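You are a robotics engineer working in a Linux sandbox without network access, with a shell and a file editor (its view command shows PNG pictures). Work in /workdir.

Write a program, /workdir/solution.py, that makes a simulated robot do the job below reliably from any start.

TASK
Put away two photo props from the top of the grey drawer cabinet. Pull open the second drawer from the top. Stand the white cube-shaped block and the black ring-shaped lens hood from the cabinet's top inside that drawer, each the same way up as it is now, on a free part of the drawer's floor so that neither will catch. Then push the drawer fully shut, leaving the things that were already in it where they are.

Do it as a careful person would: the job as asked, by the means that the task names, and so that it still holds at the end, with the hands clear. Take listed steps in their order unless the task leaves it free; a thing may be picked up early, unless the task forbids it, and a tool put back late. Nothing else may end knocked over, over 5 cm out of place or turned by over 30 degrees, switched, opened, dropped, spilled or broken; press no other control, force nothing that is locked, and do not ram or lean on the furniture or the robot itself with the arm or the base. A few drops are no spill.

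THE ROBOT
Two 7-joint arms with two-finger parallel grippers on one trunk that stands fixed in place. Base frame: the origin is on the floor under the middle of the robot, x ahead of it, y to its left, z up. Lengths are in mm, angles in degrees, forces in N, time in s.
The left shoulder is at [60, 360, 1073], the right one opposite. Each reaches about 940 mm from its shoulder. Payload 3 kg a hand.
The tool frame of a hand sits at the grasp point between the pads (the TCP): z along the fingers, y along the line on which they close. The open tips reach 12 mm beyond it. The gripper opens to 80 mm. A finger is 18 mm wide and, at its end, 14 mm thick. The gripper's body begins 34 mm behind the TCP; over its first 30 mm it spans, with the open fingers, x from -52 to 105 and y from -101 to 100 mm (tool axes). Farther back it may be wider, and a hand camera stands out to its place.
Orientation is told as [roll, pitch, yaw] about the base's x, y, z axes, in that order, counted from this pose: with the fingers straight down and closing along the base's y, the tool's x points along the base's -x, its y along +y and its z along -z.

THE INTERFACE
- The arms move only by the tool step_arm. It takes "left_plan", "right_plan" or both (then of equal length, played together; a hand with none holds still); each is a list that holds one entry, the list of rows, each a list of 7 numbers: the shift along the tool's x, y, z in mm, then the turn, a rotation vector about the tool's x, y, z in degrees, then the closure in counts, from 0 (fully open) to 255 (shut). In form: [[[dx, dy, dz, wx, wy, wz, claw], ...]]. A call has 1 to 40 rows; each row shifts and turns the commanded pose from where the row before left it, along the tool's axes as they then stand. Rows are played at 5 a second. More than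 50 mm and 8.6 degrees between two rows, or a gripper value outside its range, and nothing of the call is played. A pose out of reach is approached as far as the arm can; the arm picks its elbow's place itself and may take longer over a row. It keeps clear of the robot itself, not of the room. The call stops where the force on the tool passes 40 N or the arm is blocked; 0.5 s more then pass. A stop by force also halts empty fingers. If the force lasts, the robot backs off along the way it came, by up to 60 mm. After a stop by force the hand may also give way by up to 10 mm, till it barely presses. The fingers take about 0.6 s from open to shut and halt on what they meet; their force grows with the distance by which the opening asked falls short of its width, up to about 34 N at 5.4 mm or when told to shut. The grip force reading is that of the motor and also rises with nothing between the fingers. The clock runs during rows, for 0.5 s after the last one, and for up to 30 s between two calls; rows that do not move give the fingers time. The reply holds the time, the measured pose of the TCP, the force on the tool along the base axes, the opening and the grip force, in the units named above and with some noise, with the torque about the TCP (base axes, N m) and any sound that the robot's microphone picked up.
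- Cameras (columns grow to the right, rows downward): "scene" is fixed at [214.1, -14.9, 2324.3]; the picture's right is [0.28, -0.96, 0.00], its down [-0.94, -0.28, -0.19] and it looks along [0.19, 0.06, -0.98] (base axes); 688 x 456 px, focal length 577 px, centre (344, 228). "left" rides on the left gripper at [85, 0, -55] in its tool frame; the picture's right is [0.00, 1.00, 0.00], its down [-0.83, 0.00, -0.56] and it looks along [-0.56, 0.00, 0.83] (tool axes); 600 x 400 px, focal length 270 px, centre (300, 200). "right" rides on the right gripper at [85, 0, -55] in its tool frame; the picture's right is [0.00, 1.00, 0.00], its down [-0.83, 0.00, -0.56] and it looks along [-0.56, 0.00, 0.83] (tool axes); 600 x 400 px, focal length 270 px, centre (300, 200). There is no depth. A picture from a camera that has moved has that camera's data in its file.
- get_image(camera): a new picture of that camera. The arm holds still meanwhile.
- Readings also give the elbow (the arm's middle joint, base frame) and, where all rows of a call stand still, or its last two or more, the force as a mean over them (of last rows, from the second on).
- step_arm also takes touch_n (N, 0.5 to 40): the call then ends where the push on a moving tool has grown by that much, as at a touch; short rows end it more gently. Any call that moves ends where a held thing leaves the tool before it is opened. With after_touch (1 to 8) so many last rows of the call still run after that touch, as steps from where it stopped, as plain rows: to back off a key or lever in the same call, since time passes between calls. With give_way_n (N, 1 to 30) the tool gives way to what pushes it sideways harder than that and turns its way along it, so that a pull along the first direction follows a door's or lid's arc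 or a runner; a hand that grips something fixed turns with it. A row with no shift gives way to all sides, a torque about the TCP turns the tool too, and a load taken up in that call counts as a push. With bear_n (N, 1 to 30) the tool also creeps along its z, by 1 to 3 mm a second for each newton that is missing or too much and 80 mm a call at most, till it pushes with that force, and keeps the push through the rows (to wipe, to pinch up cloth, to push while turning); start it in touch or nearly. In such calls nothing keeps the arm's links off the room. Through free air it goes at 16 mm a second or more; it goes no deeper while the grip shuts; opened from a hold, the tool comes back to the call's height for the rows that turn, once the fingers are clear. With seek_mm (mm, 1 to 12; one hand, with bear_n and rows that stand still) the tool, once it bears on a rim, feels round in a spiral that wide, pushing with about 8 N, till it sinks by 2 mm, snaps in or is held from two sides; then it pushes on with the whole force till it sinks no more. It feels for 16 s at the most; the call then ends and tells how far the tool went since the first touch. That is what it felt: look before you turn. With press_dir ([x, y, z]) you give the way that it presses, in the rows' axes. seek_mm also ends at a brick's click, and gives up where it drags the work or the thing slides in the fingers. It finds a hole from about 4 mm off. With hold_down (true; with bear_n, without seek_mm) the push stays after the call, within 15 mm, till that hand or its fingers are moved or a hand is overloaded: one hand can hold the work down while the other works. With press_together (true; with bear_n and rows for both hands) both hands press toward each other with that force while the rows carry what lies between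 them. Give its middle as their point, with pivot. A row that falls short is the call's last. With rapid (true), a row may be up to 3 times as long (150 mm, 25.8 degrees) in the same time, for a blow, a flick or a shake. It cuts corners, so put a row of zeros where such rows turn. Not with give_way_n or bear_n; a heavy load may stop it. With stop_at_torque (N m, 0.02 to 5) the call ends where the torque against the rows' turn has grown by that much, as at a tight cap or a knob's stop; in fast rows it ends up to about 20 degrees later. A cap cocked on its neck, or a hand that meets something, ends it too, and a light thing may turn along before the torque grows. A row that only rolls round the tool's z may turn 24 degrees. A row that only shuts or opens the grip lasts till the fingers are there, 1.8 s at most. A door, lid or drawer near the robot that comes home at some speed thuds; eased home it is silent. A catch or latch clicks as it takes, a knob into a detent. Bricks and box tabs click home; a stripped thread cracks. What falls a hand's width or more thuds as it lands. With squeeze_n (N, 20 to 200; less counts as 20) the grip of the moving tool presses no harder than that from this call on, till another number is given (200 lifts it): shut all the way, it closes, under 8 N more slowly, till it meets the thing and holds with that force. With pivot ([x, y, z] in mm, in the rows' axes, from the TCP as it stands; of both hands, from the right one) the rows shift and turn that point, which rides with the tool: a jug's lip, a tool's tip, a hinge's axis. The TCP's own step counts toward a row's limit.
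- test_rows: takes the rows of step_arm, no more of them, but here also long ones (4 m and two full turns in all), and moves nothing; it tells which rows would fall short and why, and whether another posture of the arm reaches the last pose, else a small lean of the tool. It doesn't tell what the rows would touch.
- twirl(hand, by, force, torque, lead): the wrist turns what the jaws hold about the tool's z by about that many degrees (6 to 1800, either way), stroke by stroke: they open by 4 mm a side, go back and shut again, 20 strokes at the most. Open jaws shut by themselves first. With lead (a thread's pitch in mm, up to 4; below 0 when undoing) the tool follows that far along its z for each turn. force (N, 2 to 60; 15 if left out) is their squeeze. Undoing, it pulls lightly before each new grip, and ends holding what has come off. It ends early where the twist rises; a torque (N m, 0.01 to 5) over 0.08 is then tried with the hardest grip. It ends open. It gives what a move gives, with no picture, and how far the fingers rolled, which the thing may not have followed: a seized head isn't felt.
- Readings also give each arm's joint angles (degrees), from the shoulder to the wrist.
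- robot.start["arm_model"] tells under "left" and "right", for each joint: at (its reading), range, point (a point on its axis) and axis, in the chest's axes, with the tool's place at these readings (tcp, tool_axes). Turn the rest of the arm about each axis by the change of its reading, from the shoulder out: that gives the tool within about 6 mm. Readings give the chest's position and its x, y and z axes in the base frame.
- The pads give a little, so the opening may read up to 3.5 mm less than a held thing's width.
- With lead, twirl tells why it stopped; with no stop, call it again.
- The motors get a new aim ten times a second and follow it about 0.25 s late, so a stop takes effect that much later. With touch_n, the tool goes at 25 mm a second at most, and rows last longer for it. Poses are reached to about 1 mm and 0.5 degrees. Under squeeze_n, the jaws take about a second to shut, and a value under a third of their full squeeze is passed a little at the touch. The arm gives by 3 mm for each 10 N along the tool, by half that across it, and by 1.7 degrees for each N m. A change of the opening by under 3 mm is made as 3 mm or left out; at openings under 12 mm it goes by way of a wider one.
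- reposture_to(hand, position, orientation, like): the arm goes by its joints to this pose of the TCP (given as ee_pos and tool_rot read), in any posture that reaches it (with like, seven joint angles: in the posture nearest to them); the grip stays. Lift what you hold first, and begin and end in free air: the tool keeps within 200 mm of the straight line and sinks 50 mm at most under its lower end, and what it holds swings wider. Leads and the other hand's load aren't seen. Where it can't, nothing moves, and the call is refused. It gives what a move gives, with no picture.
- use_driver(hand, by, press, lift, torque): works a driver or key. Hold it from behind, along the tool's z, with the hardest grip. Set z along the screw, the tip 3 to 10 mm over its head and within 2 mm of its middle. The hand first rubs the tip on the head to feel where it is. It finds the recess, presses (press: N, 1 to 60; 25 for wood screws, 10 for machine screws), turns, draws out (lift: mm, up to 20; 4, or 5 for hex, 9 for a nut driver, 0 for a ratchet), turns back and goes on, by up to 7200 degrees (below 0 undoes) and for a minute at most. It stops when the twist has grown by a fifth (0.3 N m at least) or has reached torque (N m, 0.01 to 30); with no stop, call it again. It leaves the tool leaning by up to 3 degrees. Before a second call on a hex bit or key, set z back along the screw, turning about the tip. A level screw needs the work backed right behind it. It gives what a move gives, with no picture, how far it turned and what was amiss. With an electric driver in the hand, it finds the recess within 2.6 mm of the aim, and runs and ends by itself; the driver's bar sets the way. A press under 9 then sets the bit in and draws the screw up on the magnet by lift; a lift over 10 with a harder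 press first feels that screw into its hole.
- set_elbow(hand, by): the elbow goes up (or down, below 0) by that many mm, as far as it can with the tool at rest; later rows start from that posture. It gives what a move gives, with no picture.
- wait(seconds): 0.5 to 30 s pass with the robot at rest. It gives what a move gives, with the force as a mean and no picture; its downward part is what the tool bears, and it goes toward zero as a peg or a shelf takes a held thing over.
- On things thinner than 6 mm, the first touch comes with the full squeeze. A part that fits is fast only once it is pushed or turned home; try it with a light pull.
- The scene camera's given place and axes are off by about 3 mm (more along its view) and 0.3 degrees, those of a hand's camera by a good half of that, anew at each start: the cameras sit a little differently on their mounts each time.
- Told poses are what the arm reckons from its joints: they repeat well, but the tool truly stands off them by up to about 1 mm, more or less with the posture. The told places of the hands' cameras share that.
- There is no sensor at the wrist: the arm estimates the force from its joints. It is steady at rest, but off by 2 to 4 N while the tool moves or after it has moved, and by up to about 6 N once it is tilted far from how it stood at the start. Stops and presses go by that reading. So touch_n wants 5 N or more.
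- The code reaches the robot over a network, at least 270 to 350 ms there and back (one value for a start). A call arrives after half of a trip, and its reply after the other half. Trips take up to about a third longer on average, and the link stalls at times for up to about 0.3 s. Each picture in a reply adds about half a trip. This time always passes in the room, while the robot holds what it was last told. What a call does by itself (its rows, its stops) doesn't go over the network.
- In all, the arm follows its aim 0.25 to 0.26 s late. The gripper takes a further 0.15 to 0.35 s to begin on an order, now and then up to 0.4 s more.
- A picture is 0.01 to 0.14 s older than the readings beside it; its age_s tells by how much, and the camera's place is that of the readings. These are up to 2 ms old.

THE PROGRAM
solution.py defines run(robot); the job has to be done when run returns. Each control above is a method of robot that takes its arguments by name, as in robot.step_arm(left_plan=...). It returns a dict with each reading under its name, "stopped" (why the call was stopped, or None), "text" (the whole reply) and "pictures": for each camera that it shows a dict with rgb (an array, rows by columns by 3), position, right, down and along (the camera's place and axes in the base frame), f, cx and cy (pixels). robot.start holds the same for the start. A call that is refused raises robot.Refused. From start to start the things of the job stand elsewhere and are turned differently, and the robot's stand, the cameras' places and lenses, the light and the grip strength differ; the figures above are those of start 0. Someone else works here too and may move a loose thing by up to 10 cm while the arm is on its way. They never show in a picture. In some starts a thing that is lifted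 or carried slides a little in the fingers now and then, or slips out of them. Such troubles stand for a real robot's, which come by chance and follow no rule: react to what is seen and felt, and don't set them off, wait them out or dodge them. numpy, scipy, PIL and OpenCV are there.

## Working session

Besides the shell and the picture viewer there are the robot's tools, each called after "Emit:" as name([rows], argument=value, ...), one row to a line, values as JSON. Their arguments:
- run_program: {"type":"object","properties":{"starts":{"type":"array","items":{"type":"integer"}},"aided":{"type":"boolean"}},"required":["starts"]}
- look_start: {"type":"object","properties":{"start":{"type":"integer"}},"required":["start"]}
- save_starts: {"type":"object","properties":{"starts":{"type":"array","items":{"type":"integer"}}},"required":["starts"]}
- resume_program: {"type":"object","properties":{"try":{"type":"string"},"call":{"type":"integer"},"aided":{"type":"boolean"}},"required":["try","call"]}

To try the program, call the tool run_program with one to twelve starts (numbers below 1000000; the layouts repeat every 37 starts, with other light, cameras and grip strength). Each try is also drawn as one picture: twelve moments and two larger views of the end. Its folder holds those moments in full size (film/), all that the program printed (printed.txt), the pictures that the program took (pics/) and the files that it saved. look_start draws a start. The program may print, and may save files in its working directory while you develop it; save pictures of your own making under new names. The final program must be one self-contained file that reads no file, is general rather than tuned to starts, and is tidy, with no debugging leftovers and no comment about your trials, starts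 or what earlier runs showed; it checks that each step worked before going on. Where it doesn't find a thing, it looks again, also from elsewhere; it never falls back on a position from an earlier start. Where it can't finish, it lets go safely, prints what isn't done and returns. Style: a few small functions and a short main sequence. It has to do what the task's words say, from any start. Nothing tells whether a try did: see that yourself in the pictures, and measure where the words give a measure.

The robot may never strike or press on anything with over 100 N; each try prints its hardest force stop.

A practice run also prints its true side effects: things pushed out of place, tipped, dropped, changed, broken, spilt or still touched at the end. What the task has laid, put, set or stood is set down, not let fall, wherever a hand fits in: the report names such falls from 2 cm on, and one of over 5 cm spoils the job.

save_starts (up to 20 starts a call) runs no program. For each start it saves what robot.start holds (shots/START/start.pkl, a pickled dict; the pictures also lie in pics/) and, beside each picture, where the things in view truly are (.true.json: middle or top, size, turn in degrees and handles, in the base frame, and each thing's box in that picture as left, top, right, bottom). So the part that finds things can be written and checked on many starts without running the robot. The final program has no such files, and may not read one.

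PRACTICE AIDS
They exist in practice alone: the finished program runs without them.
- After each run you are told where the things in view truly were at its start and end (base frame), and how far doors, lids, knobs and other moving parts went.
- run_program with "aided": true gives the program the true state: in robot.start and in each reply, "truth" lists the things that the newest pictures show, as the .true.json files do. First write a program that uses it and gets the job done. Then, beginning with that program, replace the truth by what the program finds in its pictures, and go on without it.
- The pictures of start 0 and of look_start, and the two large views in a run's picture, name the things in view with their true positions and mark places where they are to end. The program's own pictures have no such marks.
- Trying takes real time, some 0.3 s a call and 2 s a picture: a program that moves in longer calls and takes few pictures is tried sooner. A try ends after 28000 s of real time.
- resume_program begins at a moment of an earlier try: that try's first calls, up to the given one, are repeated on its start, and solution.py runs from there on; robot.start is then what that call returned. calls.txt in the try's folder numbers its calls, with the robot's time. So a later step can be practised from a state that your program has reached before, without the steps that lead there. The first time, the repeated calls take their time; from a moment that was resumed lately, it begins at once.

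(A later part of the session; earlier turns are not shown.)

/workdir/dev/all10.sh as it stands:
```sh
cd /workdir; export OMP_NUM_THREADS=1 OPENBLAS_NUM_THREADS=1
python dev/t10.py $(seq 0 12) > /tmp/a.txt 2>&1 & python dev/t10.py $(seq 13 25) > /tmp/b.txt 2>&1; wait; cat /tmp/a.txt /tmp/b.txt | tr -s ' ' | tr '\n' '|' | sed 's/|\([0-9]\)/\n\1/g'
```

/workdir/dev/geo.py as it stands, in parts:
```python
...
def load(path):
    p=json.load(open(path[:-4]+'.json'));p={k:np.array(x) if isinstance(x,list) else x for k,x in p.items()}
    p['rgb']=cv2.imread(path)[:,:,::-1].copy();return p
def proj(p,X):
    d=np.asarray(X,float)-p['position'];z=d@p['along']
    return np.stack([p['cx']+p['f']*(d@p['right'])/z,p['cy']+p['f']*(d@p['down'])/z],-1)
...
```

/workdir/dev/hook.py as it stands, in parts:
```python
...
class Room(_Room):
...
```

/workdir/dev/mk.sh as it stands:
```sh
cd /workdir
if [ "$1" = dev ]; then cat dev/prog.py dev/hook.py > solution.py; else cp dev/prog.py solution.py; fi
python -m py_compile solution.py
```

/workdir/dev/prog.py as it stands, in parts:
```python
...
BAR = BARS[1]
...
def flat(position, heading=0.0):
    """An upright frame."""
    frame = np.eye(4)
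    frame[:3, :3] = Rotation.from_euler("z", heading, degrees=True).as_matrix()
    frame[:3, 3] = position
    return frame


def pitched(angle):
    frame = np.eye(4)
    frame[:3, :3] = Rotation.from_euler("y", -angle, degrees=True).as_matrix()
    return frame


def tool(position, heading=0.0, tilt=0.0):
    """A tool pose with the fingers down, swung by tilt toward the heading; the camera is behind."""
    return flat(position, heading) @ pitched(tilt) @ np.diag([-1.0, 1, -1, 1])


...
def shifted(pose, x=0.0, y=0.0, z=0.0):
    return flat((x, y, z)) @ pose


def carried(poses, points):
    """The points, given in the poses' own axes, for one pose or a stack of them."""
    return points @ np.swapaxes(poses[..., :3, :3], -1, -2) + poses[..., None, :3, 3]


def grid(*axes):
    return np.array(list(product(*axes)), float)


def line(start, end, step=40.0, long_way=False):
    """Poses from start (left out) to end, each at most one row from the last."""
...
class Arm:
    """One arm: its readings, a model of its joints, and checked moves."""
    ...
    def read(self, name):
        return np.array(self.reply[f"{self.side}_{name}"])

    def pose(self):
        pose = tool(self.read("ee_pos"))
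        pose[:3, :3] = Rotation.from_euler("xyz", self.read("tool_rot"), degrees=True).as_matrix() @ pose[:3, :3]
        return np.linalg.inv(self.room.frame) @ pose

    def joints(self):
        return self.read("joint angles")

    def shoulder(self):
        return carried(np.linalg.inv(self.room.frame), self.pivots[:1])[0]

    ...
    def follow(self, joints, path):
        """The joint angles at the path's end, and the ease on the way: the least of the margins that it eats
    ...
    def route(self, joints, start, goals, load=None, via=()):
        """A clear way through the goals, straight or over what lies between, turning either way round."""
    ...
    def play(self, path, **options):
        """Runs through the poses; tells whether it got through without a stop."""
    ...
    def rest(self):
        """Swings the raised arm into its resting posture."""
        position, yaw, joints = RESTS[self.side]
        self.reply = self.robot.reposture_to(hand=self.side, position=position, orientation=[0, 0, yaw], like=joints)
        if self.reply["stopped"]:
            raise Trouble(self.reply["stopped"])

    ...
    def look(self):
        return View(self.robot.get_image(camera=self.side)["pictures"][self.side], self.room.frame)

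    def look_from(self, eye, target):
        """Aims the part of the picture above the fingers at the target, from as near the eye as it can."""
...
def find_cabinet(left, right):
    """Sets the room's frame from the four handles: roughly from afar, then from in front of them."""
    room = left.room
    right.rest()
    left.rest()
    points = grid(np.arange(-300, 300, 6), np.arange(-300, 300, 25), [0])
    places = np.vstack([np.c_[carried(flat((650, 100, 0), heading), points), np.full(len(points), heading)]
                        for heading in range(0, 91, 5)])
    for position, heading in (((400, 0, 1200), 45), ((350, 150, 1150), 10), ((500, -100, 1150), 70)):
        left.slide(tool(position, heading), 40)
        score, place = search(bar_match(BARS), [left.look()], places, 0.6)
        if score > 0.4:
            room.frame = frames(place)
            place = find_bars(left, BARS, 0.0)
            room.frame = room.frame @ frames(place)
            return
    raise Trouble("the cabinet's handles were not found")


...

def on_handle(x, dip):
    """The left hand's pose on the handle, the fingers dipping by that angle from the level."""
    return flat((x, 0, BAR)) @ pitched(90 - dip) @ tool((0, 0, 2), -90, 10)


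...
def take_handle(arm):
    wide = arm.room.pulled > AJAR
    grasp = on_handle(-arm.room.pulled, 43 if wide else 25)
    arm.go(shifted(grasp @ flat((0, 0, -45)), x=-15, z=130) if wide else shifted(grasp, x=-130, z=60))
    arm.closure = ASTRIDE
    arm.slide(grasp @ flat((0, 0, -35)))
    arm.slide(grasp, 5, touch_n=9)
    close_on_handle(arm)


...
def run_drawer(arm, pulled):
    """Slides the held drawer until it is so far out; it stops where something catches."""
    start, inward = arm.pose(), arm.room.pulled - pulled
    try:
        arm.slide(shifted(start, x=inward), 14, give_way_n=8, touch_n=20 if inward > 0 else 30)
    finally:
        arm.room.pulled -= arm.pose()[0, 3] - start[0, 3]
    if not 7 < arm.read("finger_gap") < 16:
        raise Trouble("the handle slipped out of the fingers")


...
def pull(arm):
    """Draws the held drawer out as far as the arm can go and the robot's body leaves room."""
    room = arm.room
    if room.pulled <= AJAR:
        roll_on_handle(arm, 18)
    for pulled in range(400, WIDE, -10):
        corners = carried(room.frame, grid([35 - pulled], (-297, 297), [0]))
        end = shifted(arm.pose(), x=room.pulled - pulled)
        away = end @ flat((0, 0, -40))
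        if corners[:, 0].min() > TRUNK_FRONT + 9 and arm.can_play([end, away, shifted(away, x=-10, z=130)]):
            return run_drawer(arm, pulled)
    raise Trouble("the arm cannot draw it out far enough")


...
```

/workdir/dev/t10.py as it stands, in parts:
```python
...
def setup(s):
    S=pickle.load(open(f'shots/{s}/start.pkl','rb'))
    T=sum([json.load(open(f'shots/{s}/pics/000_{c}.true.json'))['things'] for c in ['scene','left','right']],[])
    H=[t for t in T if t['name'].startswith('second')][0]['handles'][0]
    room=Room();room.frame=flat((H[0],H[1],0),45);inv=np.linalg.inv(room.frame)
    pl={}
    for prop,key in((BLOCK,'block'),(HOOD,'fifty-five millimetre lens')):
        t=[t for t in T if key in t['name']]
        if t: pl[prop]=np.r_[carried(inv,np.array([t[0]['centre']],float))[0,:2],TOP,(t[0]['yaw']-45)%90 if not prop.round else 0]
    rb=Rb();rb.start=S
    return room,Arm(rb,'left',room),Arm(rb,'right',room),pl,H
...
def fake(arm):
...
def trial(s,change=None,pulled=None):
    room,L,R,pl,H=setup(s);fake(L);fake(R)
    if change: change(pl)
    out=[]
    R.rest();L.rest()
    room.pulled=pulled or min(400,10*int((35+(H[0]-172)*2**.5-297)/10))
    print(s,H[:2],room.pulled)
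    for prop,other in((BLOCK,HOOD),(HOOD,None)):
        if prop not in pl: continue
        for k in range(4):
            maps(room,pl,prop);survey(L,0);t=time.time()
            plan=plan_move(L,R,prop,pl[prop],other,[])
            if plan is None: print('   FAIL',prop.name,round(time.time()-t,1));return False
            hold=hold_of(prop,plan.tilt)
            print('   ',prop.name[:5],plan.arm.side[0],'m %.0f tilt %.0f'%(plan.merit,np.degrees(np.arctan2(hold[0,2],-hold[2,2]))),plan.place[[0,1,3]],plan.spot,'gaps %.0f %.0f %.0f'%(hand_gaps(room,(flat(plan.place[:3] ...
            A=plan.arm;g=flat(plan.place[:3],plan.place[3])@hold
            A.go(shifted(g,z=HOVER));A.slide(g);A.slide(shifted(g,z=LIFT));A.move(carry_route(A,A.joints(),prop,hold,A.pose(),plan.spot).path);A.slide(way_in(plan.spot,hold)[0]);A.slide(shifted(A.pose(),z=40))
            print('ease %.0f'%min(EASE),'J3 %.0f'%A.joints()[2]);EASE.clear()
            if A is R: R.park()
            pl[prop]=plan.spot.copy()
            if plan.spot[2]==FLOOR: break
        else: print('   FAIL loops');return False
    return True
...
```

View /tmp/m.png

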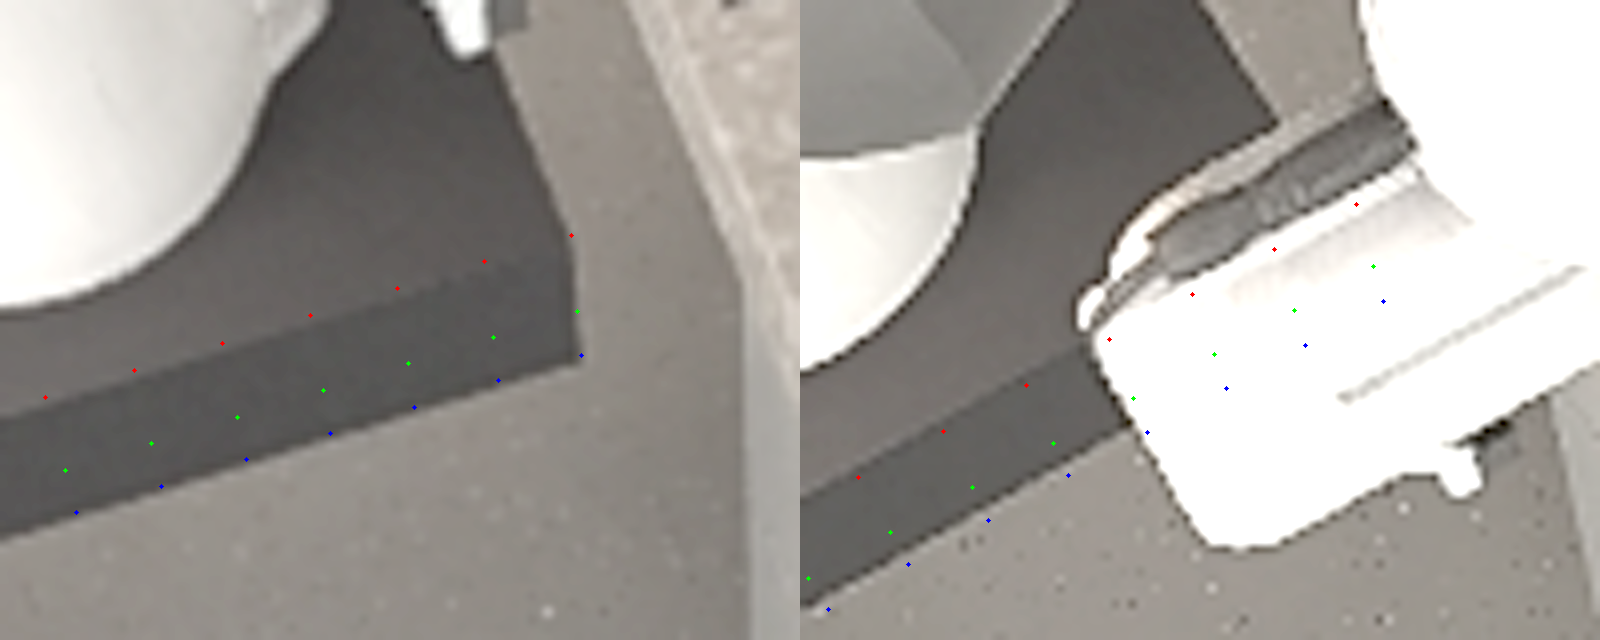

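```bash
cd /workdir && cat dev/hook.py | head -70 && python - <<'E'
import re
s=open('dev/t10.py').read()
s=s.replace("""    H=[t for t in T if t['name'].startswith('second')][0]['handles'][0]
    room=Room();room.frame=flat((H[0],H[1],0),45);inv=np.linalg.inv(room.frame)""","""    D=[t for t in T if t['name'].startswith('second')][0];H=D['handles'][0];hd=round(np.degrees(np.arctan2(-D['axis'][1],-D['axis'][0])))
    room=Room();room.frame=flat((H[0],H[1],0),hd);inv=np.linalg.inv(room.frame)""").replace("(t[0]['yaw']-45)","(t[0]['yaw']-hd)")
s=s.replace("room.pulled=pulled or min(400,10*int((35+(H[0]-172)*2**.5-297)/10))","room.pulled=pulled or (400 if H[0]<500 else min(400,10*int((35+(H[0]-172)*2**.5-297)/10)))")
open('dev/t10.py','w').write(s)
E
cat > dev/t30.py <<'E'
# handle grips over stands
import sys;sys.path.insert(0,'dev')
from t10 import *
def oh(x,dip,y,yaw,flip): return flat((x,y,BAR))@pitched(90-dip)@tool((0,0,2),-90,yaw)@flat((0,0,0),180*flip)
def stroke(A,room,y,yaw,flip):
    room.pulled=0;A.rest();A.look_from((-170,0,960),(0,0,BAR))
    g=oh(0,25,y,yaw,flip)
    r=A.route(A.joints(),A.pose(),[shifted(g,x=-130,z=60)])
    if r.ease<0: return 'x'
    j,e=A.follow(r.joints,np.vstack([line(shifted(g,x=-130,z=60),g),line(g,oh(-110,25,y,yaw,flip))]))
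    if e<0: return 'y'
    room.pulled=110
    j,e2=A.follow(j,line(oh(-110,25,y,yaw,flip),oh(-110,43,y,yaw,flip)));e=min(e,e2)
    if e<0: return 'z'
    for p in range(120,441,10):
        room.pulled=p
        j2,e2=A.follow(j,[oh(-p,43,y,yaw,flip)])
        if e2<0: return f'{p-10}/{min(r.ease,e):.0f}'
        j=j2
        if p==400: J=j
    return f'440/{min(r.ease,e):.0f}'+str(np.int32(J))
for s in map(int,sys.argv[1:]):
    room,L,R,pl,H=setup(s);fake(L);fake(R);print(s,H,L.shoulder())
    for flip in (0,1):
      for y in (0,45):
        print('  ',flip,y,[(yaw,stroke(L,room,y,yaw,flip)) for yaw in (0,10,20)])
E
python dev/t30.py 32 35 0 3 25
```

```text
# ---- DEV HOOK
import time as _t, traceback as _tb, pickle as _pk, functools as _ft
np.set_printoptions(precision=1, suppress=True, linewidth=200)
_L = open("log.txt", "w")
_S = {"room": None, "n": 0, "depth": 0, "truth": {}, "t": 0}
def _log(*a):
    print("  " * _S["depth"], *a, file=_L); _L.flush()
def _once(key, *a):
    text = " ".join(map(str, a))
    if _S.get(key) != text: _S[key] = text; _log(text)
def _short(x):
    if isinstance(x, Arm): return x.side
    if isinstance(x, Prop): return x.name
    if isinstance(x, Plan): return "Plan(m=%.1f %s tilt=%.0f place=%s spot=%s)" % (x.merit, x.arm.side, x.tilt, x.place, x.spot)
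    if isinstance(x, np.ndarray): return str(x) if x.size <= 8 else ("pose%s" % x[:3, 3] if x.shape == (4, 4) else "arr%s" % (x.shape,))
    if isinstance(x, (float, np.floating)): return "%.2f" % x
    if isinstance(x, (tuple, list)): return "(" + ",".join(map(_short, x)) + ")"
    if isinstance(x, dict) and "rgb" in x: return "pic"
    if isinstance(x, dict): return "{" + ",".join(_short(k) + ":" + _short(v) for k, v in x.items()) + "}"
    if isinstance(x, (int, str, bool, type(None))): return str(x)
    return type(x).__name__
def _wrap(name):
    if name not in globals(): return
    f = globals()[name]
    @_ft.wraps(f)
    def g(*a, **k):
        _log(">", name, *map(_short, a)); _S["depth"] += 1; t = _t.process_time()
        try:
            r = f(*a, **k)
        except BaseException as e:
            _S["depth"] -= 1; _log("!", name, repr(e)); raise
        _S["depth"] -= 1; _log("<", name, _short(r), "cpu %.1f" % (_t.process_time() - t))
        return r
    globals()[name] = g
for _n in "find_cabinet find_bars search find_prop plan_move pull push work_drawer take carry set_down stow_props find_props look_again survey park take_handle leave_handle run_drawer roll_on_handle check_stowed locate let_go inspect".split():
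    _wrap(_n)
class _Spy:
    def __init__(s, r): s._r = r; s.start = r.start; s.Refused = r.Refused; s.note(r.start)
    def note(s, reply):
        T = reply.get("truth")
        if not T: return
        room = _S["room"]
        for t in (T["things"] if isinstance(T, dict) else T):
            _S["truth"][t["name"]] = t
        if room is not None and room.frame[0, 3]:
            inv = np.linalg.inv(room.frame)
            for t in (T["things"] if isinstance(T, dict) else T):
                if "block" in t["name"] or "fifty-five millimetre lens" in t["name"]:
                    _once(t["name"], "   TRUE", t["name"][:12], carried(inv, np.array([t["centre"]], float))[0], "yaw %.1f" % ((t.get("yaw", 0) - np.degrees(np.arctan2(room.frame[1, 0], room.frame[0, 0]))) % 90), "tilt", t.get("tilt"))
                if t["name"].startswith("second") and "handles" in t:
                    _once("h", "   TRUE handle", carried(inv, np.array(t["handles"], float))[0], "frame yaw %.2f" % np.degrees(np.arctan2(room.frame[1, 0], room.frame[0, 0])))
    def __getattr__(s, name):
        f = getattr(s._r, name)
        def g(**k):
            _S["n"] += 1
            r = f(**k)
            side = "right" if "right_plan" in k or k.get("hand") == "right" or k.get("camera") == "right" else "left"
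            opts = {a: b for a, b in k.items() if "plan" not in a and name != "reposture_to" and a != "camera"}
            if side + "_ee_pos" in r and name != "test_rows":
                p = carried(np.linalg.inv(_S["room"].frame), np.array([r[side + "_ee_pos"]]))[0]
                _log("#%d" % _S["n"], name, side[0], len(k.get(side + "_plan", [[]])[0]), opts or "", "t", r["time_s"], p, "F", r[side + "_contact_force"], "gap", r[side + "_finger_gap"], r[side + "_finger_force"], "q", np.rint(r[side + "_joint angles"]).astype(int), r["stopped"] or "", {a: b for a, b in r.items() if "sound" in a or "heard" in a} or "")
            else:
                _log("#%d" % _S["n"], name, side[0], opts or "", r.get(side + " hand would fall short", "")[:150])
            s.note(r)
            if name == "get_image":
                _S.setdefault("pics", []).append(dict(n=_S["n"], camera=k["camera"], frame=_S["room"].frame.copy(), pulled=_S["room"].pulled, truth=r.get("truth"), all=dict(_S["truth"]), by=[f.name for f in _tb.extract_stack()[-8:-1]]))
            return r
        return g
32 [450.0, 507.0, 625.0] [-147.  390. 1073.]
   0 0 [(0, '440/20[ 53  58  -9 105 -27  55  69]'), (10, '440/13[ 56  57 -11 110 -38  50  78]'), (20, 'z')]
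   0 45 [(0, '440/18[ 54  55  -7 111 -28  54  74]'), (10, '440/12[ 57  54  -8 115 -39  49  83]'), (20, 'y')]
   1 0 [(0, '440/13[  47   57   -4  104  -33   58 -107]'), (10, '440/30[ 40  56   4 108 -53  58 -94]'), (20, '440/30[ 40  56   5 111 -66  58 -84]')]
   1 45 [(0, '440/13[  53   55   -6  111  -30   54 -104]'), (10, '440/30[ 44  54   3 114 -51  56 -90]'), (20, '440/30[ 43  54   6 116 -65  58 -80]')]
35 [677.0, -30.0, 625.0] [-160.6  712.  1073. ]
   0 0 [(0, 'y'), (10, '320/6'), (20, '380/7')]
   0 45 [(0, '340/10'), (10, '400/12'), (20, '440/10[ 87  83 -20  59 -34  55  53]')]
   1 0 [(0, 'x'), (10, 'x'), (20, 'x')]
   1 45 [(0, 'x'), (10, 'x'), (20, 'x')]
0 [641.0, 76.0, 625.0] [-209.9  611.6 1073. ]
   0 0 [(0, '440/16[ 82  77 -14  65 -27  66  48]'), (10, '440/14[ 86  73 -18  76 -33  54  54]'), (20, '440/9[ 92  72 -23  84 -40  43  62]')]
   0 45 [(0, '440/19[ 85  70 -13  79 -28  61  53]'), (10, '440/16[ 90  68 -18  88 -35  50  60]'), (20, '440/4[ 96  67 -24  94 -42  40  68]')]
   1 0 [(0, 'x'), (10, 'x'), (20, 'x')]
   1 45 [(0, 'x'), (10, 'x'), (20, 'x')]
3 [747.0, 111.0, 625.0] [-309.8  661.9 1073.1]
   0 0 [(0, '440/4[ 78  80 -23  64 -21  60  39]'), (10, '440/3[ 83  77 -27  76 -26  45  45]'), (20, 'y')]
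   0 45 [(0, '440/8[ 82  73 -23  79 -23  53  44]'), (10, '440/5[ 88  72 -28  88 -28  40  50]'), (20, 'y')]
   1 0 [(0, 'x'), (10, 'x'), (20, 'x')]
   1 45 [(0, 'x'), (10, 'x'), (20, 'x')]
25 [606.0, 182.0, 625.0] [-260.4  512.  1072.9]
   0 0 [(0, '440/18[ 86  62 -16  99 -32  50  58]'), (10, '440/7[ 92  61 -21 105 -40  41  66]'), (20, 'y')]
   0 45 [(0, '440/16[ 89  58 -15 107 -34  48  63]'), (10, '440/1[ 95  58 -20 112 -42  39  72]'), (20, 'y')]
   1 0 [(0, '440/30[  58   62   13   96  -62   67 -107]'), (10, '440/30[ 56  61  16 101 -75  64 -99]'), (20, '440/28[ 63  58   8 106 -83  57 -90]')]
   1 45 [(0, '440/30[  60   58   13  104  -62   64 -102]'), (10, '440/30[ 57  58  16 109 -76  64 -93]'), (20, '440/30[ 64  55   9 113 -84  58 -85]')]
```

```bash
cd /workdir && python - <<'E'
s=open('dev/prog.py').read()
old=s[s.index("    points = grid(np.arange(-300, 300, 6), np.arange(-300, 300, 25), [0])"):s.index("    for position, heading in (((400, 0, 1200), 45)")]
new='''    points = grid(np.arange(360, 900, 6), np.arange(-700, 300, 25), [0])
    places = np.vstack([np.c_[carried(flat((0, 0, 0), heading), points), np.full(len(points), heading)]
                        for heading in range(-10, 101, 5)])
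'''
s=s.replace(old,new)
s=s.replace('''def on_handle(x, dip):
    """The left hand's pose on the handle, the fingers dipping by that angle from the level."""
    return flat((x, 0, BAR)) @ pitched(90 - dip) @ tool((0, 0, 2), -90, 10)
''','''def on_handle(arm, dip):
    """The hand's pose on the handle, the fingers dipping by that angle; toward the shoulder if that is far."""
    along = np.clip(arm.shoulder()[1] - 650, 0, 45)
    return flat((-arm.room.pulled, along, BAR)) @ pitched(90 - dip) @ tool((0, 0, 2), -90, 10)
''')
s=s.replace("on_handle(-arm.room.pulled, 43 if wide else 25)","on_handle(arm, 43 if wide else 25)")
open('dev/prog.py','w').write(s)
E
sh dev/mk.sh dev; sed -i 's/corners\[:, 0\].min() > TRUNK_FRONT + 9 and/(corners[:, 0].min() > TRUNK_FRONT + 9 or room.frame[0, 3] < 500) and/; s/touch_n=20 if inward > 0 else 30/touch_n=20/' solution.py; grep -n "frame\[0, 3\] < 500" solution.py
```

```text
774:        if (corners[:, 0].min() > TRUNK_FRONT + 9 or room.frame[0, 3] < 500) and arm.can_play([end, away, shifted(away, x=-10, z=130)]):
```

Emit:
run_program(starts=[32,35], aided=true)

```text
start 32: the program ran to its end; ended at 85 s after 41 calls; force stops 0; side effects: none; picture: runs/025_start32/film.png
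truly, at the start (base frame, mm): second gear cabinet drawer middle [450.0, 739.0, 609.0], slid to 0.0 (shut 0.0, open 445.0); square display block middle [487.0, 552.0, 905.0], turned 151.0 degrees; fifty-five millimetre lens hood middle [484.0, 919.0, 891.0], turned 84.0 degrees; grey card middle [330.0, 705.0, 871.0], turned -6.0 degrees; short spare divider middle [597.0, 685.0, 887.0], turned 97.0 degrees; top gear cabinet drawer middle [450.0, 739.0, 744.0], slid to 0.0 (shut 0.0, open 445.0)
truly, at the end (base frame, mm): second gear cabinet drawer middle [450.0, 685.0, 609.0], slid to 54.3 (shut 0.0, open 445.0); square display block middle [487.0, 552.0, 905.0], turned 151.0 degrees; fifty-five millimetre lens hood middle [484.0, 919.0, 891.0], turned 84.0 degrees; short spare divider middle [597.0, 685.0, 887.0], turned 97.0 degrees; grey card middle [330.0, 705.0, 871.0], turned -6.0 degrees; fifty-two millimetre polarising filter middle [445.0, 591.0, 596.0], turned -90.0 degrees; sixty-seven millimetre neutral density filter middle [540.0, 587.0, 596.0], turned -90.0 degrees; sixty-seven millimetre ultraviolet filter middle [355.0, 585.0, 596.0], turned -90.0 degrees; top gear cabinet drawer middle [450.0, 739.0, 744.0], slid to 0.0 (shut 0.0, open 445.0); fifty-five millimetre yellow filter middle [625.0, 587.0, 596.0], turned -90.0 degrees; fifty-five millimetre ultraviolet filter middle [259.0, 585.0, 596.0], turned -90.0 degrees
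truly, parts that move: second gear cabinet drawer slides from 0 (shut) to 445 (open) mm: 0 at the start, 0 to 55 on the way, 54.3 at the end; top gear cabinet drawer slides from 0 (shut) to 445 (open) mm: 0 at the start, 0 to 0 on the way, 0 at the end; third gear cabinet drawer slides from 0 (shut) to 445 (open) mm: 0 at the start, 0 to 0 on the way, 0 at the end; bottom gear cabinet drawer slides from 0 (shut) to 445 (open) mm: 0 at the start, 0 to 0 on the way, 0 at the end
drawer: stopped in row 6 (left hand): the force on the tool changed by as much as was asked; the commanded pose now lies on the row's line, as far along as the tool got
drawer: stopped in row 2 (left hand): the force on the tool changed by as much as was asked; the commanded pose now lies on the row's line, as far along as the tool got
drawer: stopped in row 2 (left hand): the force on the tool changed by as much as was asked; the commanded pose now lies on the row's line, as far along as the tool got
Not done: opening the drawer, standing the props in it, shutting the drawer, drawing the hand back (the drawer stays 55 mm out)

start 35: the program ran to its end; ended at 179 s after 86 calls; force stops 0; side effects: none; picture: runs/025_start35/film.png
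truly, at the start (base frame, mm): second gear cabinet drawer middle [841.0, 134.0, 609.0], slid to 0.0 (shut 0.0, open 445.0); square display block middle [821.0, 90.0, 905.0], turned -114.0 degrees; fifty-five millimetre lens hood middle [965.0, 278.0, 891.0], turned 4.0 degrees; grey card middle [732.0, 194.0, 871.0], turned -51.0 degrees; pen middle [846.0, 423.0, 945.0], turned 46.0 degrees; pencil middle [875.0, 411.0, 959.0], turned 105.0 degrees; pen middle [839.0, 448.0, 945.0], turned -16.0 degrees; pencil middle [858.0, 473.0, 959.0], turned -74.0 degrees; pen middle [894.0, 434.0, 945.0], turned 163.0 degrees; marker pen middle [880.0, 452.0, 941.0], turned -28.0 degrees; pen pot middle [867.0, 442.0, 919.0], turned -135.0 degrees; boxed flash middle [484.0, 598.0, 1177.0], turned -42.0 degrees; top gear cabinet drawer middle [841.0, 134.0, 744.0], slid to 0.0 (shut 0.0, open 445.0); short spare divider middle [907.0, -8.0, 887.0], turned 52.0 degrees
truly, at the end (base frame, mm): second gear cabinet drawer middle [594.0, -113.0, 609.0], slid to 348.6 (shut 0.0, open 445.0); square display block middle [587.0, -18.0, 628.0], turned -26.0 degrees; second gear cabinet drawer inside top [639.0, -68.0, 593.0], turned -45.0 degrees; fifty-five millimetre lens hood middle [965.0, 278.0, 891.0], turned 4.0 degrees; boxed flash middle [484.0, 598.0, 1177.0], turned -42.0 degrees
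truly, parts that move: second gear cabinet drawer slides from 0 (shut) to 445 (open) mm: 0 at the start, 0 to 348.6 on the way, 348.6 at the end; top gear cabinet drawer slides from 0 (shut) to 445 (open) mm: 0 at the start, 0 to 0 on the way, 0 at the end; third gear cabinet drawer slides from 0 (shut) to 445 (open) mm: 0 at the start, 0 to 0 on the way, 0 at the end; bottom gear cabinet drawer slides from 0 (shut) to 445 (open) mm: 0 at the start, 0 to 0 on the way, 0 at the end
Not done: standing the props in it, shutting the drawer, drawing the hand back (the lens hood cannot be moved there)
```

```bash
cd /workdir && cut -c1-220 runs/025_start32/log.txt | head -70; ls runs/025_start32/film
```

```text
 > find_cabinet left right
   #1 reposture_to r 0  t 3.2 [ 480.5 -519.1 1200.2] F [-1.8, 1.5, -0.6] gap 80.0 0.0 q [  0 -21 -18 121  -7  80 -15]  
   #2 reposture_to l 0  t 6.7 [ 379.8  259.8 1219.7] F [-0.8, 1.1, -0.3] gap 80.0 0.0 q [ 48 -44 -20 133 -14  89  78]  
   #3 step_arm l 7  t 8.9 [ 400.2    0.1 1199.7] F [0.1, 1.1, 0.6] gap 80.0 0.1 q [ 56 -12  -9 113  -2  80  93]  
   #4 get_image l  
   > search function (View) arr(82800, 4) 0.60
   < search (0.52,[451.5 511.5   0.   90.3]) cpu 0.9
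   > find_bars left (761,625,490,355) 0.00
     #5 step_arm l 12  t 13.6 [-81.    1.1 910.5] F [-0.7, -0.4, 0.2] gap 80.0 0.1 q [ 26 -11 -37 156 -20  33  96]  
        TRUE handle [ -4.5   1.5 625. ] frame yaw 90.30
        TRUE square displ [ 40.3 -35.7 905. ] yaw 60.7 tilt 0
        TRUE fifty-five m [407.3 -34.6 891. ] yaw 83.7 tilt 0
     #6 get_image l  
     > search function (View) arr(630, 4) 0.40
     < search (0.57,[-3.3  0.8  0.  -0.3]) cpu 0.1
   < find_bars [-3.3  0.8  0.  -0.3] cpu 0.1
 < find_cabinet None cpu 1.1
 > work_drawer left function 280 460
   > find_bars left (625) 0.00
     #7 step_arm l 1  t 15.3 [-80.7  -1.1 912.5] F [-1.8, 0.3, 0.1] gap 80.0 0.1 q [ 26 -11 -36 156 -22  34  98]  
        TRUE handle [ -1.2   0.7 625. ] frame yaw 90.02
        TRUE square displ [ 43.8 -36.3 905. ] yaw 61.0 tilt 0
        TRUE fifty-five m [410.8 -33.4 891. ] yaw 84.0 tilt 0
     #8 get_image l  
     > search function (View) arr(630, 4) 0.40
     < search (0.64,[-0.8  0.   0.  -0. ]) cpu 0.0
   < find_bars [-0.8  0.   0.  -0. ] cpu 0.1
   > take_handle left
     #9 step_arm l 14  t 19.5 [-133.9    0.4  686. ] F [-0.3, -0.6, -1.9] gap 80.0 0.0 q [ 49  51 -25 133 -65  48  87]  
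     #10 step_arm l 5  t 21.3 [-33.4   7.2 640.3] F [-1.1, -2.5, -0.5] gap 32.4 0.1 q [ 43  63 -31 130 -77  37  97]  
     #11 step_arm l 7 {'touch_n': 9} t 23.5 [ -2.6  -0.3 625.6] F [-2.4, -0.7, 0.0] gap 32.4 0.1 q [ 40  67 -32 127 -80  35  98]  
     #12 step_arm l 2 {'give_way_n': 4, 'squeeze_n': 20} t 25.6 [ -2.9  -0.4 625.4] F [-2.0, -1.6, 1.5] gap 12.0 16.7 q [ 40  67 -32 127 -80  35  99]  
   < take_handle None cpu 0.0
   > pull left
     > roll_on_handle left 18
       > run_drawer left 110
         #13 step_arm l 8 {'give_way_n': 8, 'touch_n': 20} t 29.3 [-59.9  -0.1 626.1] F [-0.2, -3.3, 2.5] gap 12.0 16.3 q [ 43  64 -27 127 -71  41  93] stopped in row 6 (left hand): the force on the tool changed by as mu
            TRUE handle [-56.2   0.7 625. ] frame yaw 90.02
       ! run_drawer Trouble("stopped in row 6 (left hand): the force on the tool changed by as much as was asked; the commanded pose now lies on the row's line, as far along as the tool got")
     ! roll_on_handle Trouble("stopped in row 6 (left hand): the force on the tool changed by as much as was asked; the commanded pose now lies on the row's line, as far along as the tool got")
   ! pull Trouble("stopped in row 6 (left hand): the force on the tool changed by as much as was asked; the commanded pose now lies on the row's line, as far along as the tool got")
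   > leave_handle left
     #14 step_arm l 2  t 30.9 [-59.9  -0.1 626.1] F [0.5, -2.4, 0.1] gap 32.8 0.1 q [ 43  64 -27 127 -71  41  93]  
     #15 step_arm l 2  t 32.1 [-90.5   5.5 640.9] F [-0.3, -0.1, 0.3] gap 32.8 0.0 q [ 45  60 -25 129 -68  44  91]  
     #16 step_arm l 5  t 34.1 [-180.9    5.7  690.6] F [-1.0, -1.0, -0.2] gap 32.8 0.1 q [ 50  49 -20 131 -58  54  84]  
     #17 step_arm l 2  t 36.3 [-180.8    5.7  690.6] F [-1.1, -0.9, 0.0] gap 80.0 0.0 q [ 50  49 -20 131 -58  54  84]  
   < leave_handle None cpu 0.0
   > find_bars left (625) 57.80
     #18 step_arm l 14  t 39.9 [-138.5   -0.3  913.1] F [-1.7, 0.0, 0.2] gap 80.0 0.0 q [ 28 -11 -31 157 -19  34 104]  
     #19 get_image l  
     > search function (View) arr(630, 4) 0.40
     < search (0.67,[-55.7   0.7   0.   -0.2]) cpu 0.0
   < find_bars [-55.7   0.7   0.   -0.2] cpu 0.1
   > take_handle left
     #20 step_arm l 14  t 44.1 [-187.5    0.4  684.9] F [-1.6, -1.5, -0.1] gap 80.0 0.1 q [ 49  50 -19 130 -59  54  84]  
     #21 step_arm l 5  t 45.9 [-88.5   6.1 640.6] F [-1.1, -1.6, 1.6] gap 38.0 0.1 q [ 45  60 -26 130 -70  43  93]  
     #22 step_arm l 7 {'touch_n': 9} t 48.2 [-57.5   0.4 626. ] F [-0.7, -1.9, 0.5] gap 32.8 0.1 q [ 43  63 -28 128 -74  40  95]  
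     #23 step_arm l 2 {'give_way_n': 4, 'squeeze_n': 20} t 50.4 [-58.    0.5 625.6] F [-1.6, -0.7, 0.5] gap 12.0 16.5 q [ 43  63 -28 128 -74  40  95]  
   < take_handle None cpu 0.0
   > pull left
     > roll_on_handle left 18
       > run_drawer left 110
         #24 step_arm l 4 {'give_way_n': 8, 'touch_n': 20} t 52.0 [-59.3   0.8 626.1] F [-1.7, 0.5, 1.8] gap 12.0 16.8 q [ 43  63 -27 127 -73  40  94] stopped in row 2 (left hand): the force on the tool changed by as muc
       ! run_drawer Trouble("stopped in row 2 (left hand): the force on the tool changed by as much as was asked; the commanded pose now lies on the row's line, as far along as the tool got")
     ! roll_on_handle Trouble("stopped in row 2 (left hand): the force on the tool changed by as much as was asked; the commanded pose now lies on the row's line, as far along as the tool got")
   ! pull Trouble("stopped in row 2 (left hand): the force on the tool changed by as much as was asked; the commanded pose now lies on the row's line, as far along as the tool got")
   > leave_handle left
     #25 step_arm l 2  t 53.6 [-59.3   0.8 626.1] F [-1.2, 0.4, 0.7] gap 32.8 0.0 q [ 43  63 -27 127 -73  40  94]  
     #26 step_arm l 2  t 54.8 [-90.8   6.8 640.6] F [-0.6, 0.8, 1.1] gap 32.8 0.1 q [ 45  59 -25 130 -70  43  92]  
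     #27 step_arm l 5  t 56.7 [-180.3    7.1  690.6] F [-2.0, -0.3, -1.5] gap 32.8 0.1 q [ 50  48 -20 132 -59  53  85]  
00_0s.png
01_7s.png
02_19s.png
03_26s.png
04_31s.png
05_36s.png
06_50s.png
07_57s.png
08_62s.png
09_69s.png
10_81s.png
11_85s.png
```

View /workdir/runs/025_start32/film.png

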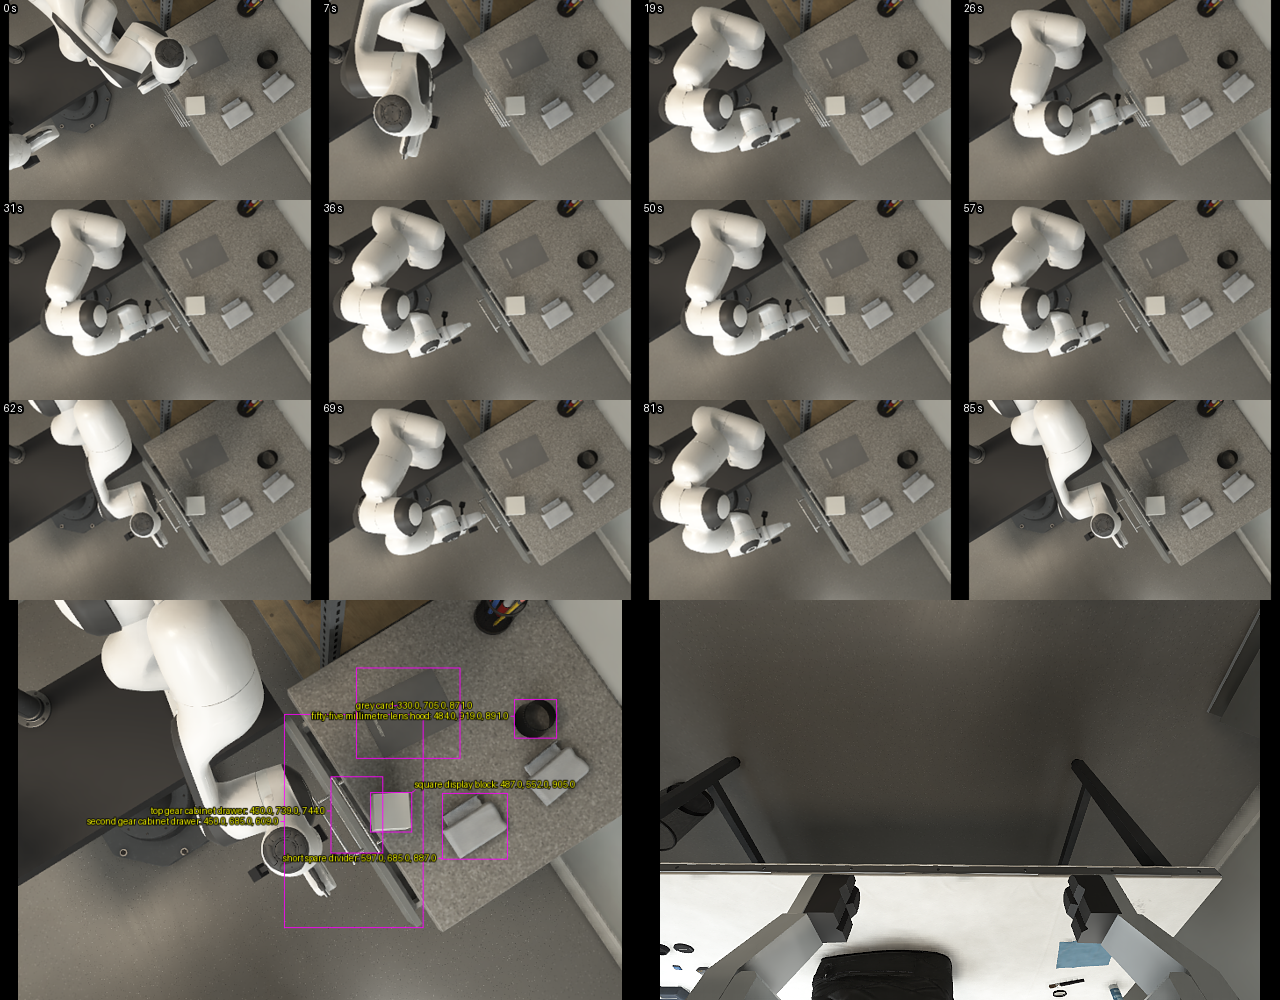

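```bash
cd /workdir && ls runs/025_start32/pics; python - <<'E'
import sys;sys.path.insert(0,'dev')
import geo,cv2,numpy as np
p=geo.load('shots/32/pics/000_scene.png')
out=[]
for f in ('03_26s','06_50s'):
    im=cv2.imread(f'runs/025_start32/film/{f}.png');print(im.shape)
    c=geo.proj(p,(163,500,700));x0,y0=int(c[0]-50),int(c[1]-50);k=8
    im=cv2.resize(im[y0:y0+100,x0:x0+100].copy(),None,fx=k,fy=k,interpolation=cv2.INTER_CUBIC)
    im=np.uint8(255*np.clip(im/200.,0,1)**.7)
    for P,col in(((165,500,740),(0,0,255)),((165,500,680),(255,0,0)),((153,487,696),(0,255,0)),((153,505,696),(0,255,0))):
        cv2.circle(im,tuple(np.int32((geo.proj(p,P)-(x0,y0))*k).tolist()),3,col,-1)
    out.append(im)
cv2.imwrite('/tmp/m.png',np.hstack(out))
E
```

```text
000_left.json
000_left.png
000_right.json
000_right.png
000_scene.json
000_scene.png
005_left.json
005_left.png
008_left.json
008_left.png
010_left.json
010_left.png
025_left.json
025_left.png
040_left.json
040_left.png
054_left.json
054_left.png
(400, 640, 3)
(400, 640, 3)
```

View /tmp/m.png

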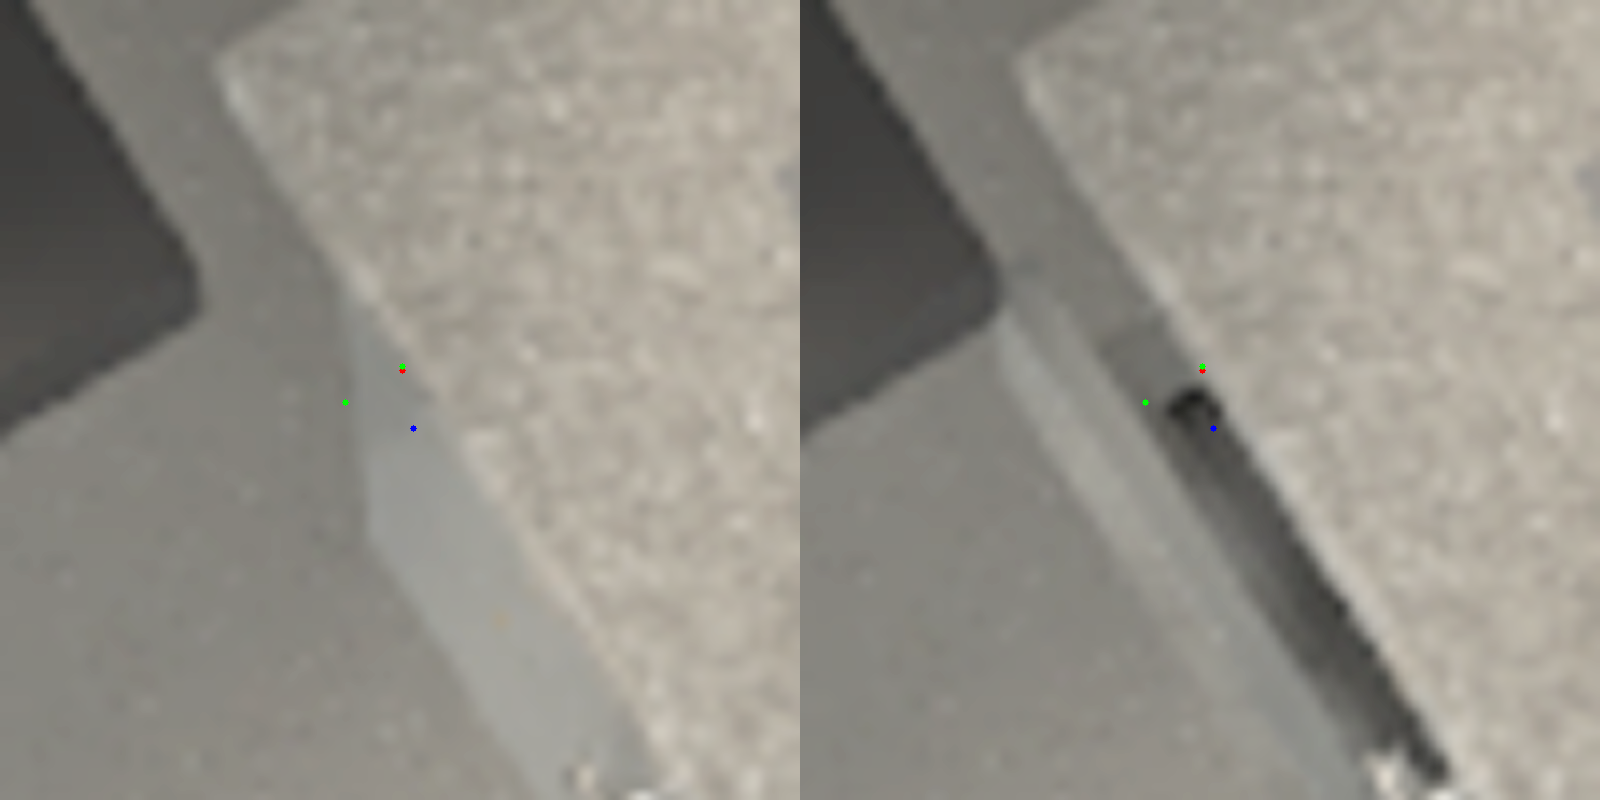

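```bash
cd /workdir && cp dev/prog.py solution.py && cat >> solution.py <<'E'


def run(robot):
    room = Room()
    room.frame = flat((450, 507, 0), 90)
    room.pulled = 55
    left = Arm(robot, "left", room)
    for pose in (tool((-80, 20, 960), 0, 0), tool((-80, 20, 960), 80, 10), tool((-100, 60, 800), 70, 25)):
        left.play(line(left.pose(), pose))
        print(left.pose()[:3, 3], left.reply["stopped"])
        left.look()
E
grep -n "" runs/025_start32/calls.txt | sed -n 14,22p | cut -c1-150
```

```text
14:14 30.9 s step_arm
15:15 32.1 s step_arm
16:16 34.1 s step_arm
17:17 36.3 s step_arm
18:18 39.9 s step_arm
19:19 40.3 s get_image
20:20 44.1 s step_arm
21:21 45.9 s step_arm
22:22 48.2 s step_arm
```

Emit:
resume_program(try="025_start32", call=18)

```text
start 32: the program ran to its end; ended at 50 s after 6 calls; force stops 0; side effects: none; picture: runs/026_start32/film.png
truly, at the start (base frame, mm): second gear cabinet drawer middle [450.0, 739.0, 609.0], slid to 0.0 (shut 0.0, open 445.0); square display block middle [487.0, 552.0, 905.0], turned 151.0 degrees; fifty-five millimetre lens hood middle [484.0, 919.0, 891.0], turned 84.0 degrees; grey card middle [330.0, 705.0, 871.0], turned -6.0 degrees; short spare divider middle [597.0, 685.0, 887.0], turned 97.0 degrees; top gear cabinet drawer middle [450.0, 739.0, 744.0], slid to 0.0 (shut 0.0, open 445.0)
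truly, at the end (base frame, mm): second gear cabinet drawer middle [450.0, 684.0, 609.0], slid to 54.6 (shut 0.0, open 445.0); square display block middle [487.0, 552.0, 905.0], turned 151.0 degrees; fifty-five millimetre lens hood middle [484.0, 919.0, 891.0], turned 84.0 degrees; sixty-seven millimetre ultraviolet filter middle [355.0, 585.0, 596.0], turned -90.0 degrees; fifty-two millimetre polarising filter middle [445.0, 591.0, 596.0], turned -90.0 degrees; fifty-five millimetre ultraviolet filter middle [259.0, 584.0, 596.0], turned -90.0 degrees; grey card middle [330.0, 705.0, 871.0], turned -6.0 degrees; top gear cabinet drawer middle [450.0, 739.0, 744.0], slid to 0.0 (shut 0.0, open 445.0); short spare divider middle [597.0, 685.0, 887.0], turned 97.0 degrees; fifty-two millimetre lens hood middle [280.0, 708.0, 608.0], turned -90.0 degrees
truly, parts that move: second gear cabinet drawer slides from 0 (shut) to 445 (open) mm: 0 at the start, 0 to 54.6 on the way, 54.6 at the end; top gear cabinet drawer slides from 0 (shut) to 445 (open) mm: 0 at the start, 0 to 0 on the way, 0 at the end; third gear cabinet drawer slides from 0 (shut) to 445 (open) mm: 0 at the start, 0 to 0 on the way, 0 at the end; bottom gear cabinet drawer slides from 0 (shut) to 445 (open) mm: 0 at the start, 0 to 0 on the way, 0 at the end
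[-80.8  18.9 959.3] None
[-79.4  21.7 960.6] None
[-100.2   58.5  799.5] None
```

```bash
cd /workdir && ls runs/026_start32/pics | tr '\n' ' '; python - <<'E'
import sys,glob;sys.path.insert(0,'dev')
import geo,cv2,numpy as np
out=[]
for f in sorted(glob.glob('runs/026_start32/pics/*_left.png'))[-2:]:
    p=geo.load(f);c=geo.proj(p,(163,490,700));x0,y0=max(int(c[0]-75),0),max(int(c[1]-75),0);k=6
    im=cv2.resize(p['rgb'][y0:y0+150,x0:x0+150,::-1].copy(),(900,900),interpolation=cv2.INTER_CUBIC)
    im=np.uint8(255*np.clip(im/200.,0,1)**.7)
    for P,col in(((165,490,740),(0,0,255)),((165,490,680),(255,0,0)),((153,487,696),(0,255,0)),((153,487,561),(0,255,0))):
        cv2.circle(im,tuple(np.int32((geo.proj(p,P)-(x0,y0))*k).tolist()),3,col,-1)
    out.append(im)
cv2.imwrite('/tmp/m.png',np.hstack(out))
E
```

```text
028_left.json 028_left.png 030_left.json 030_left.png 033_left.json 033_left.png 
```

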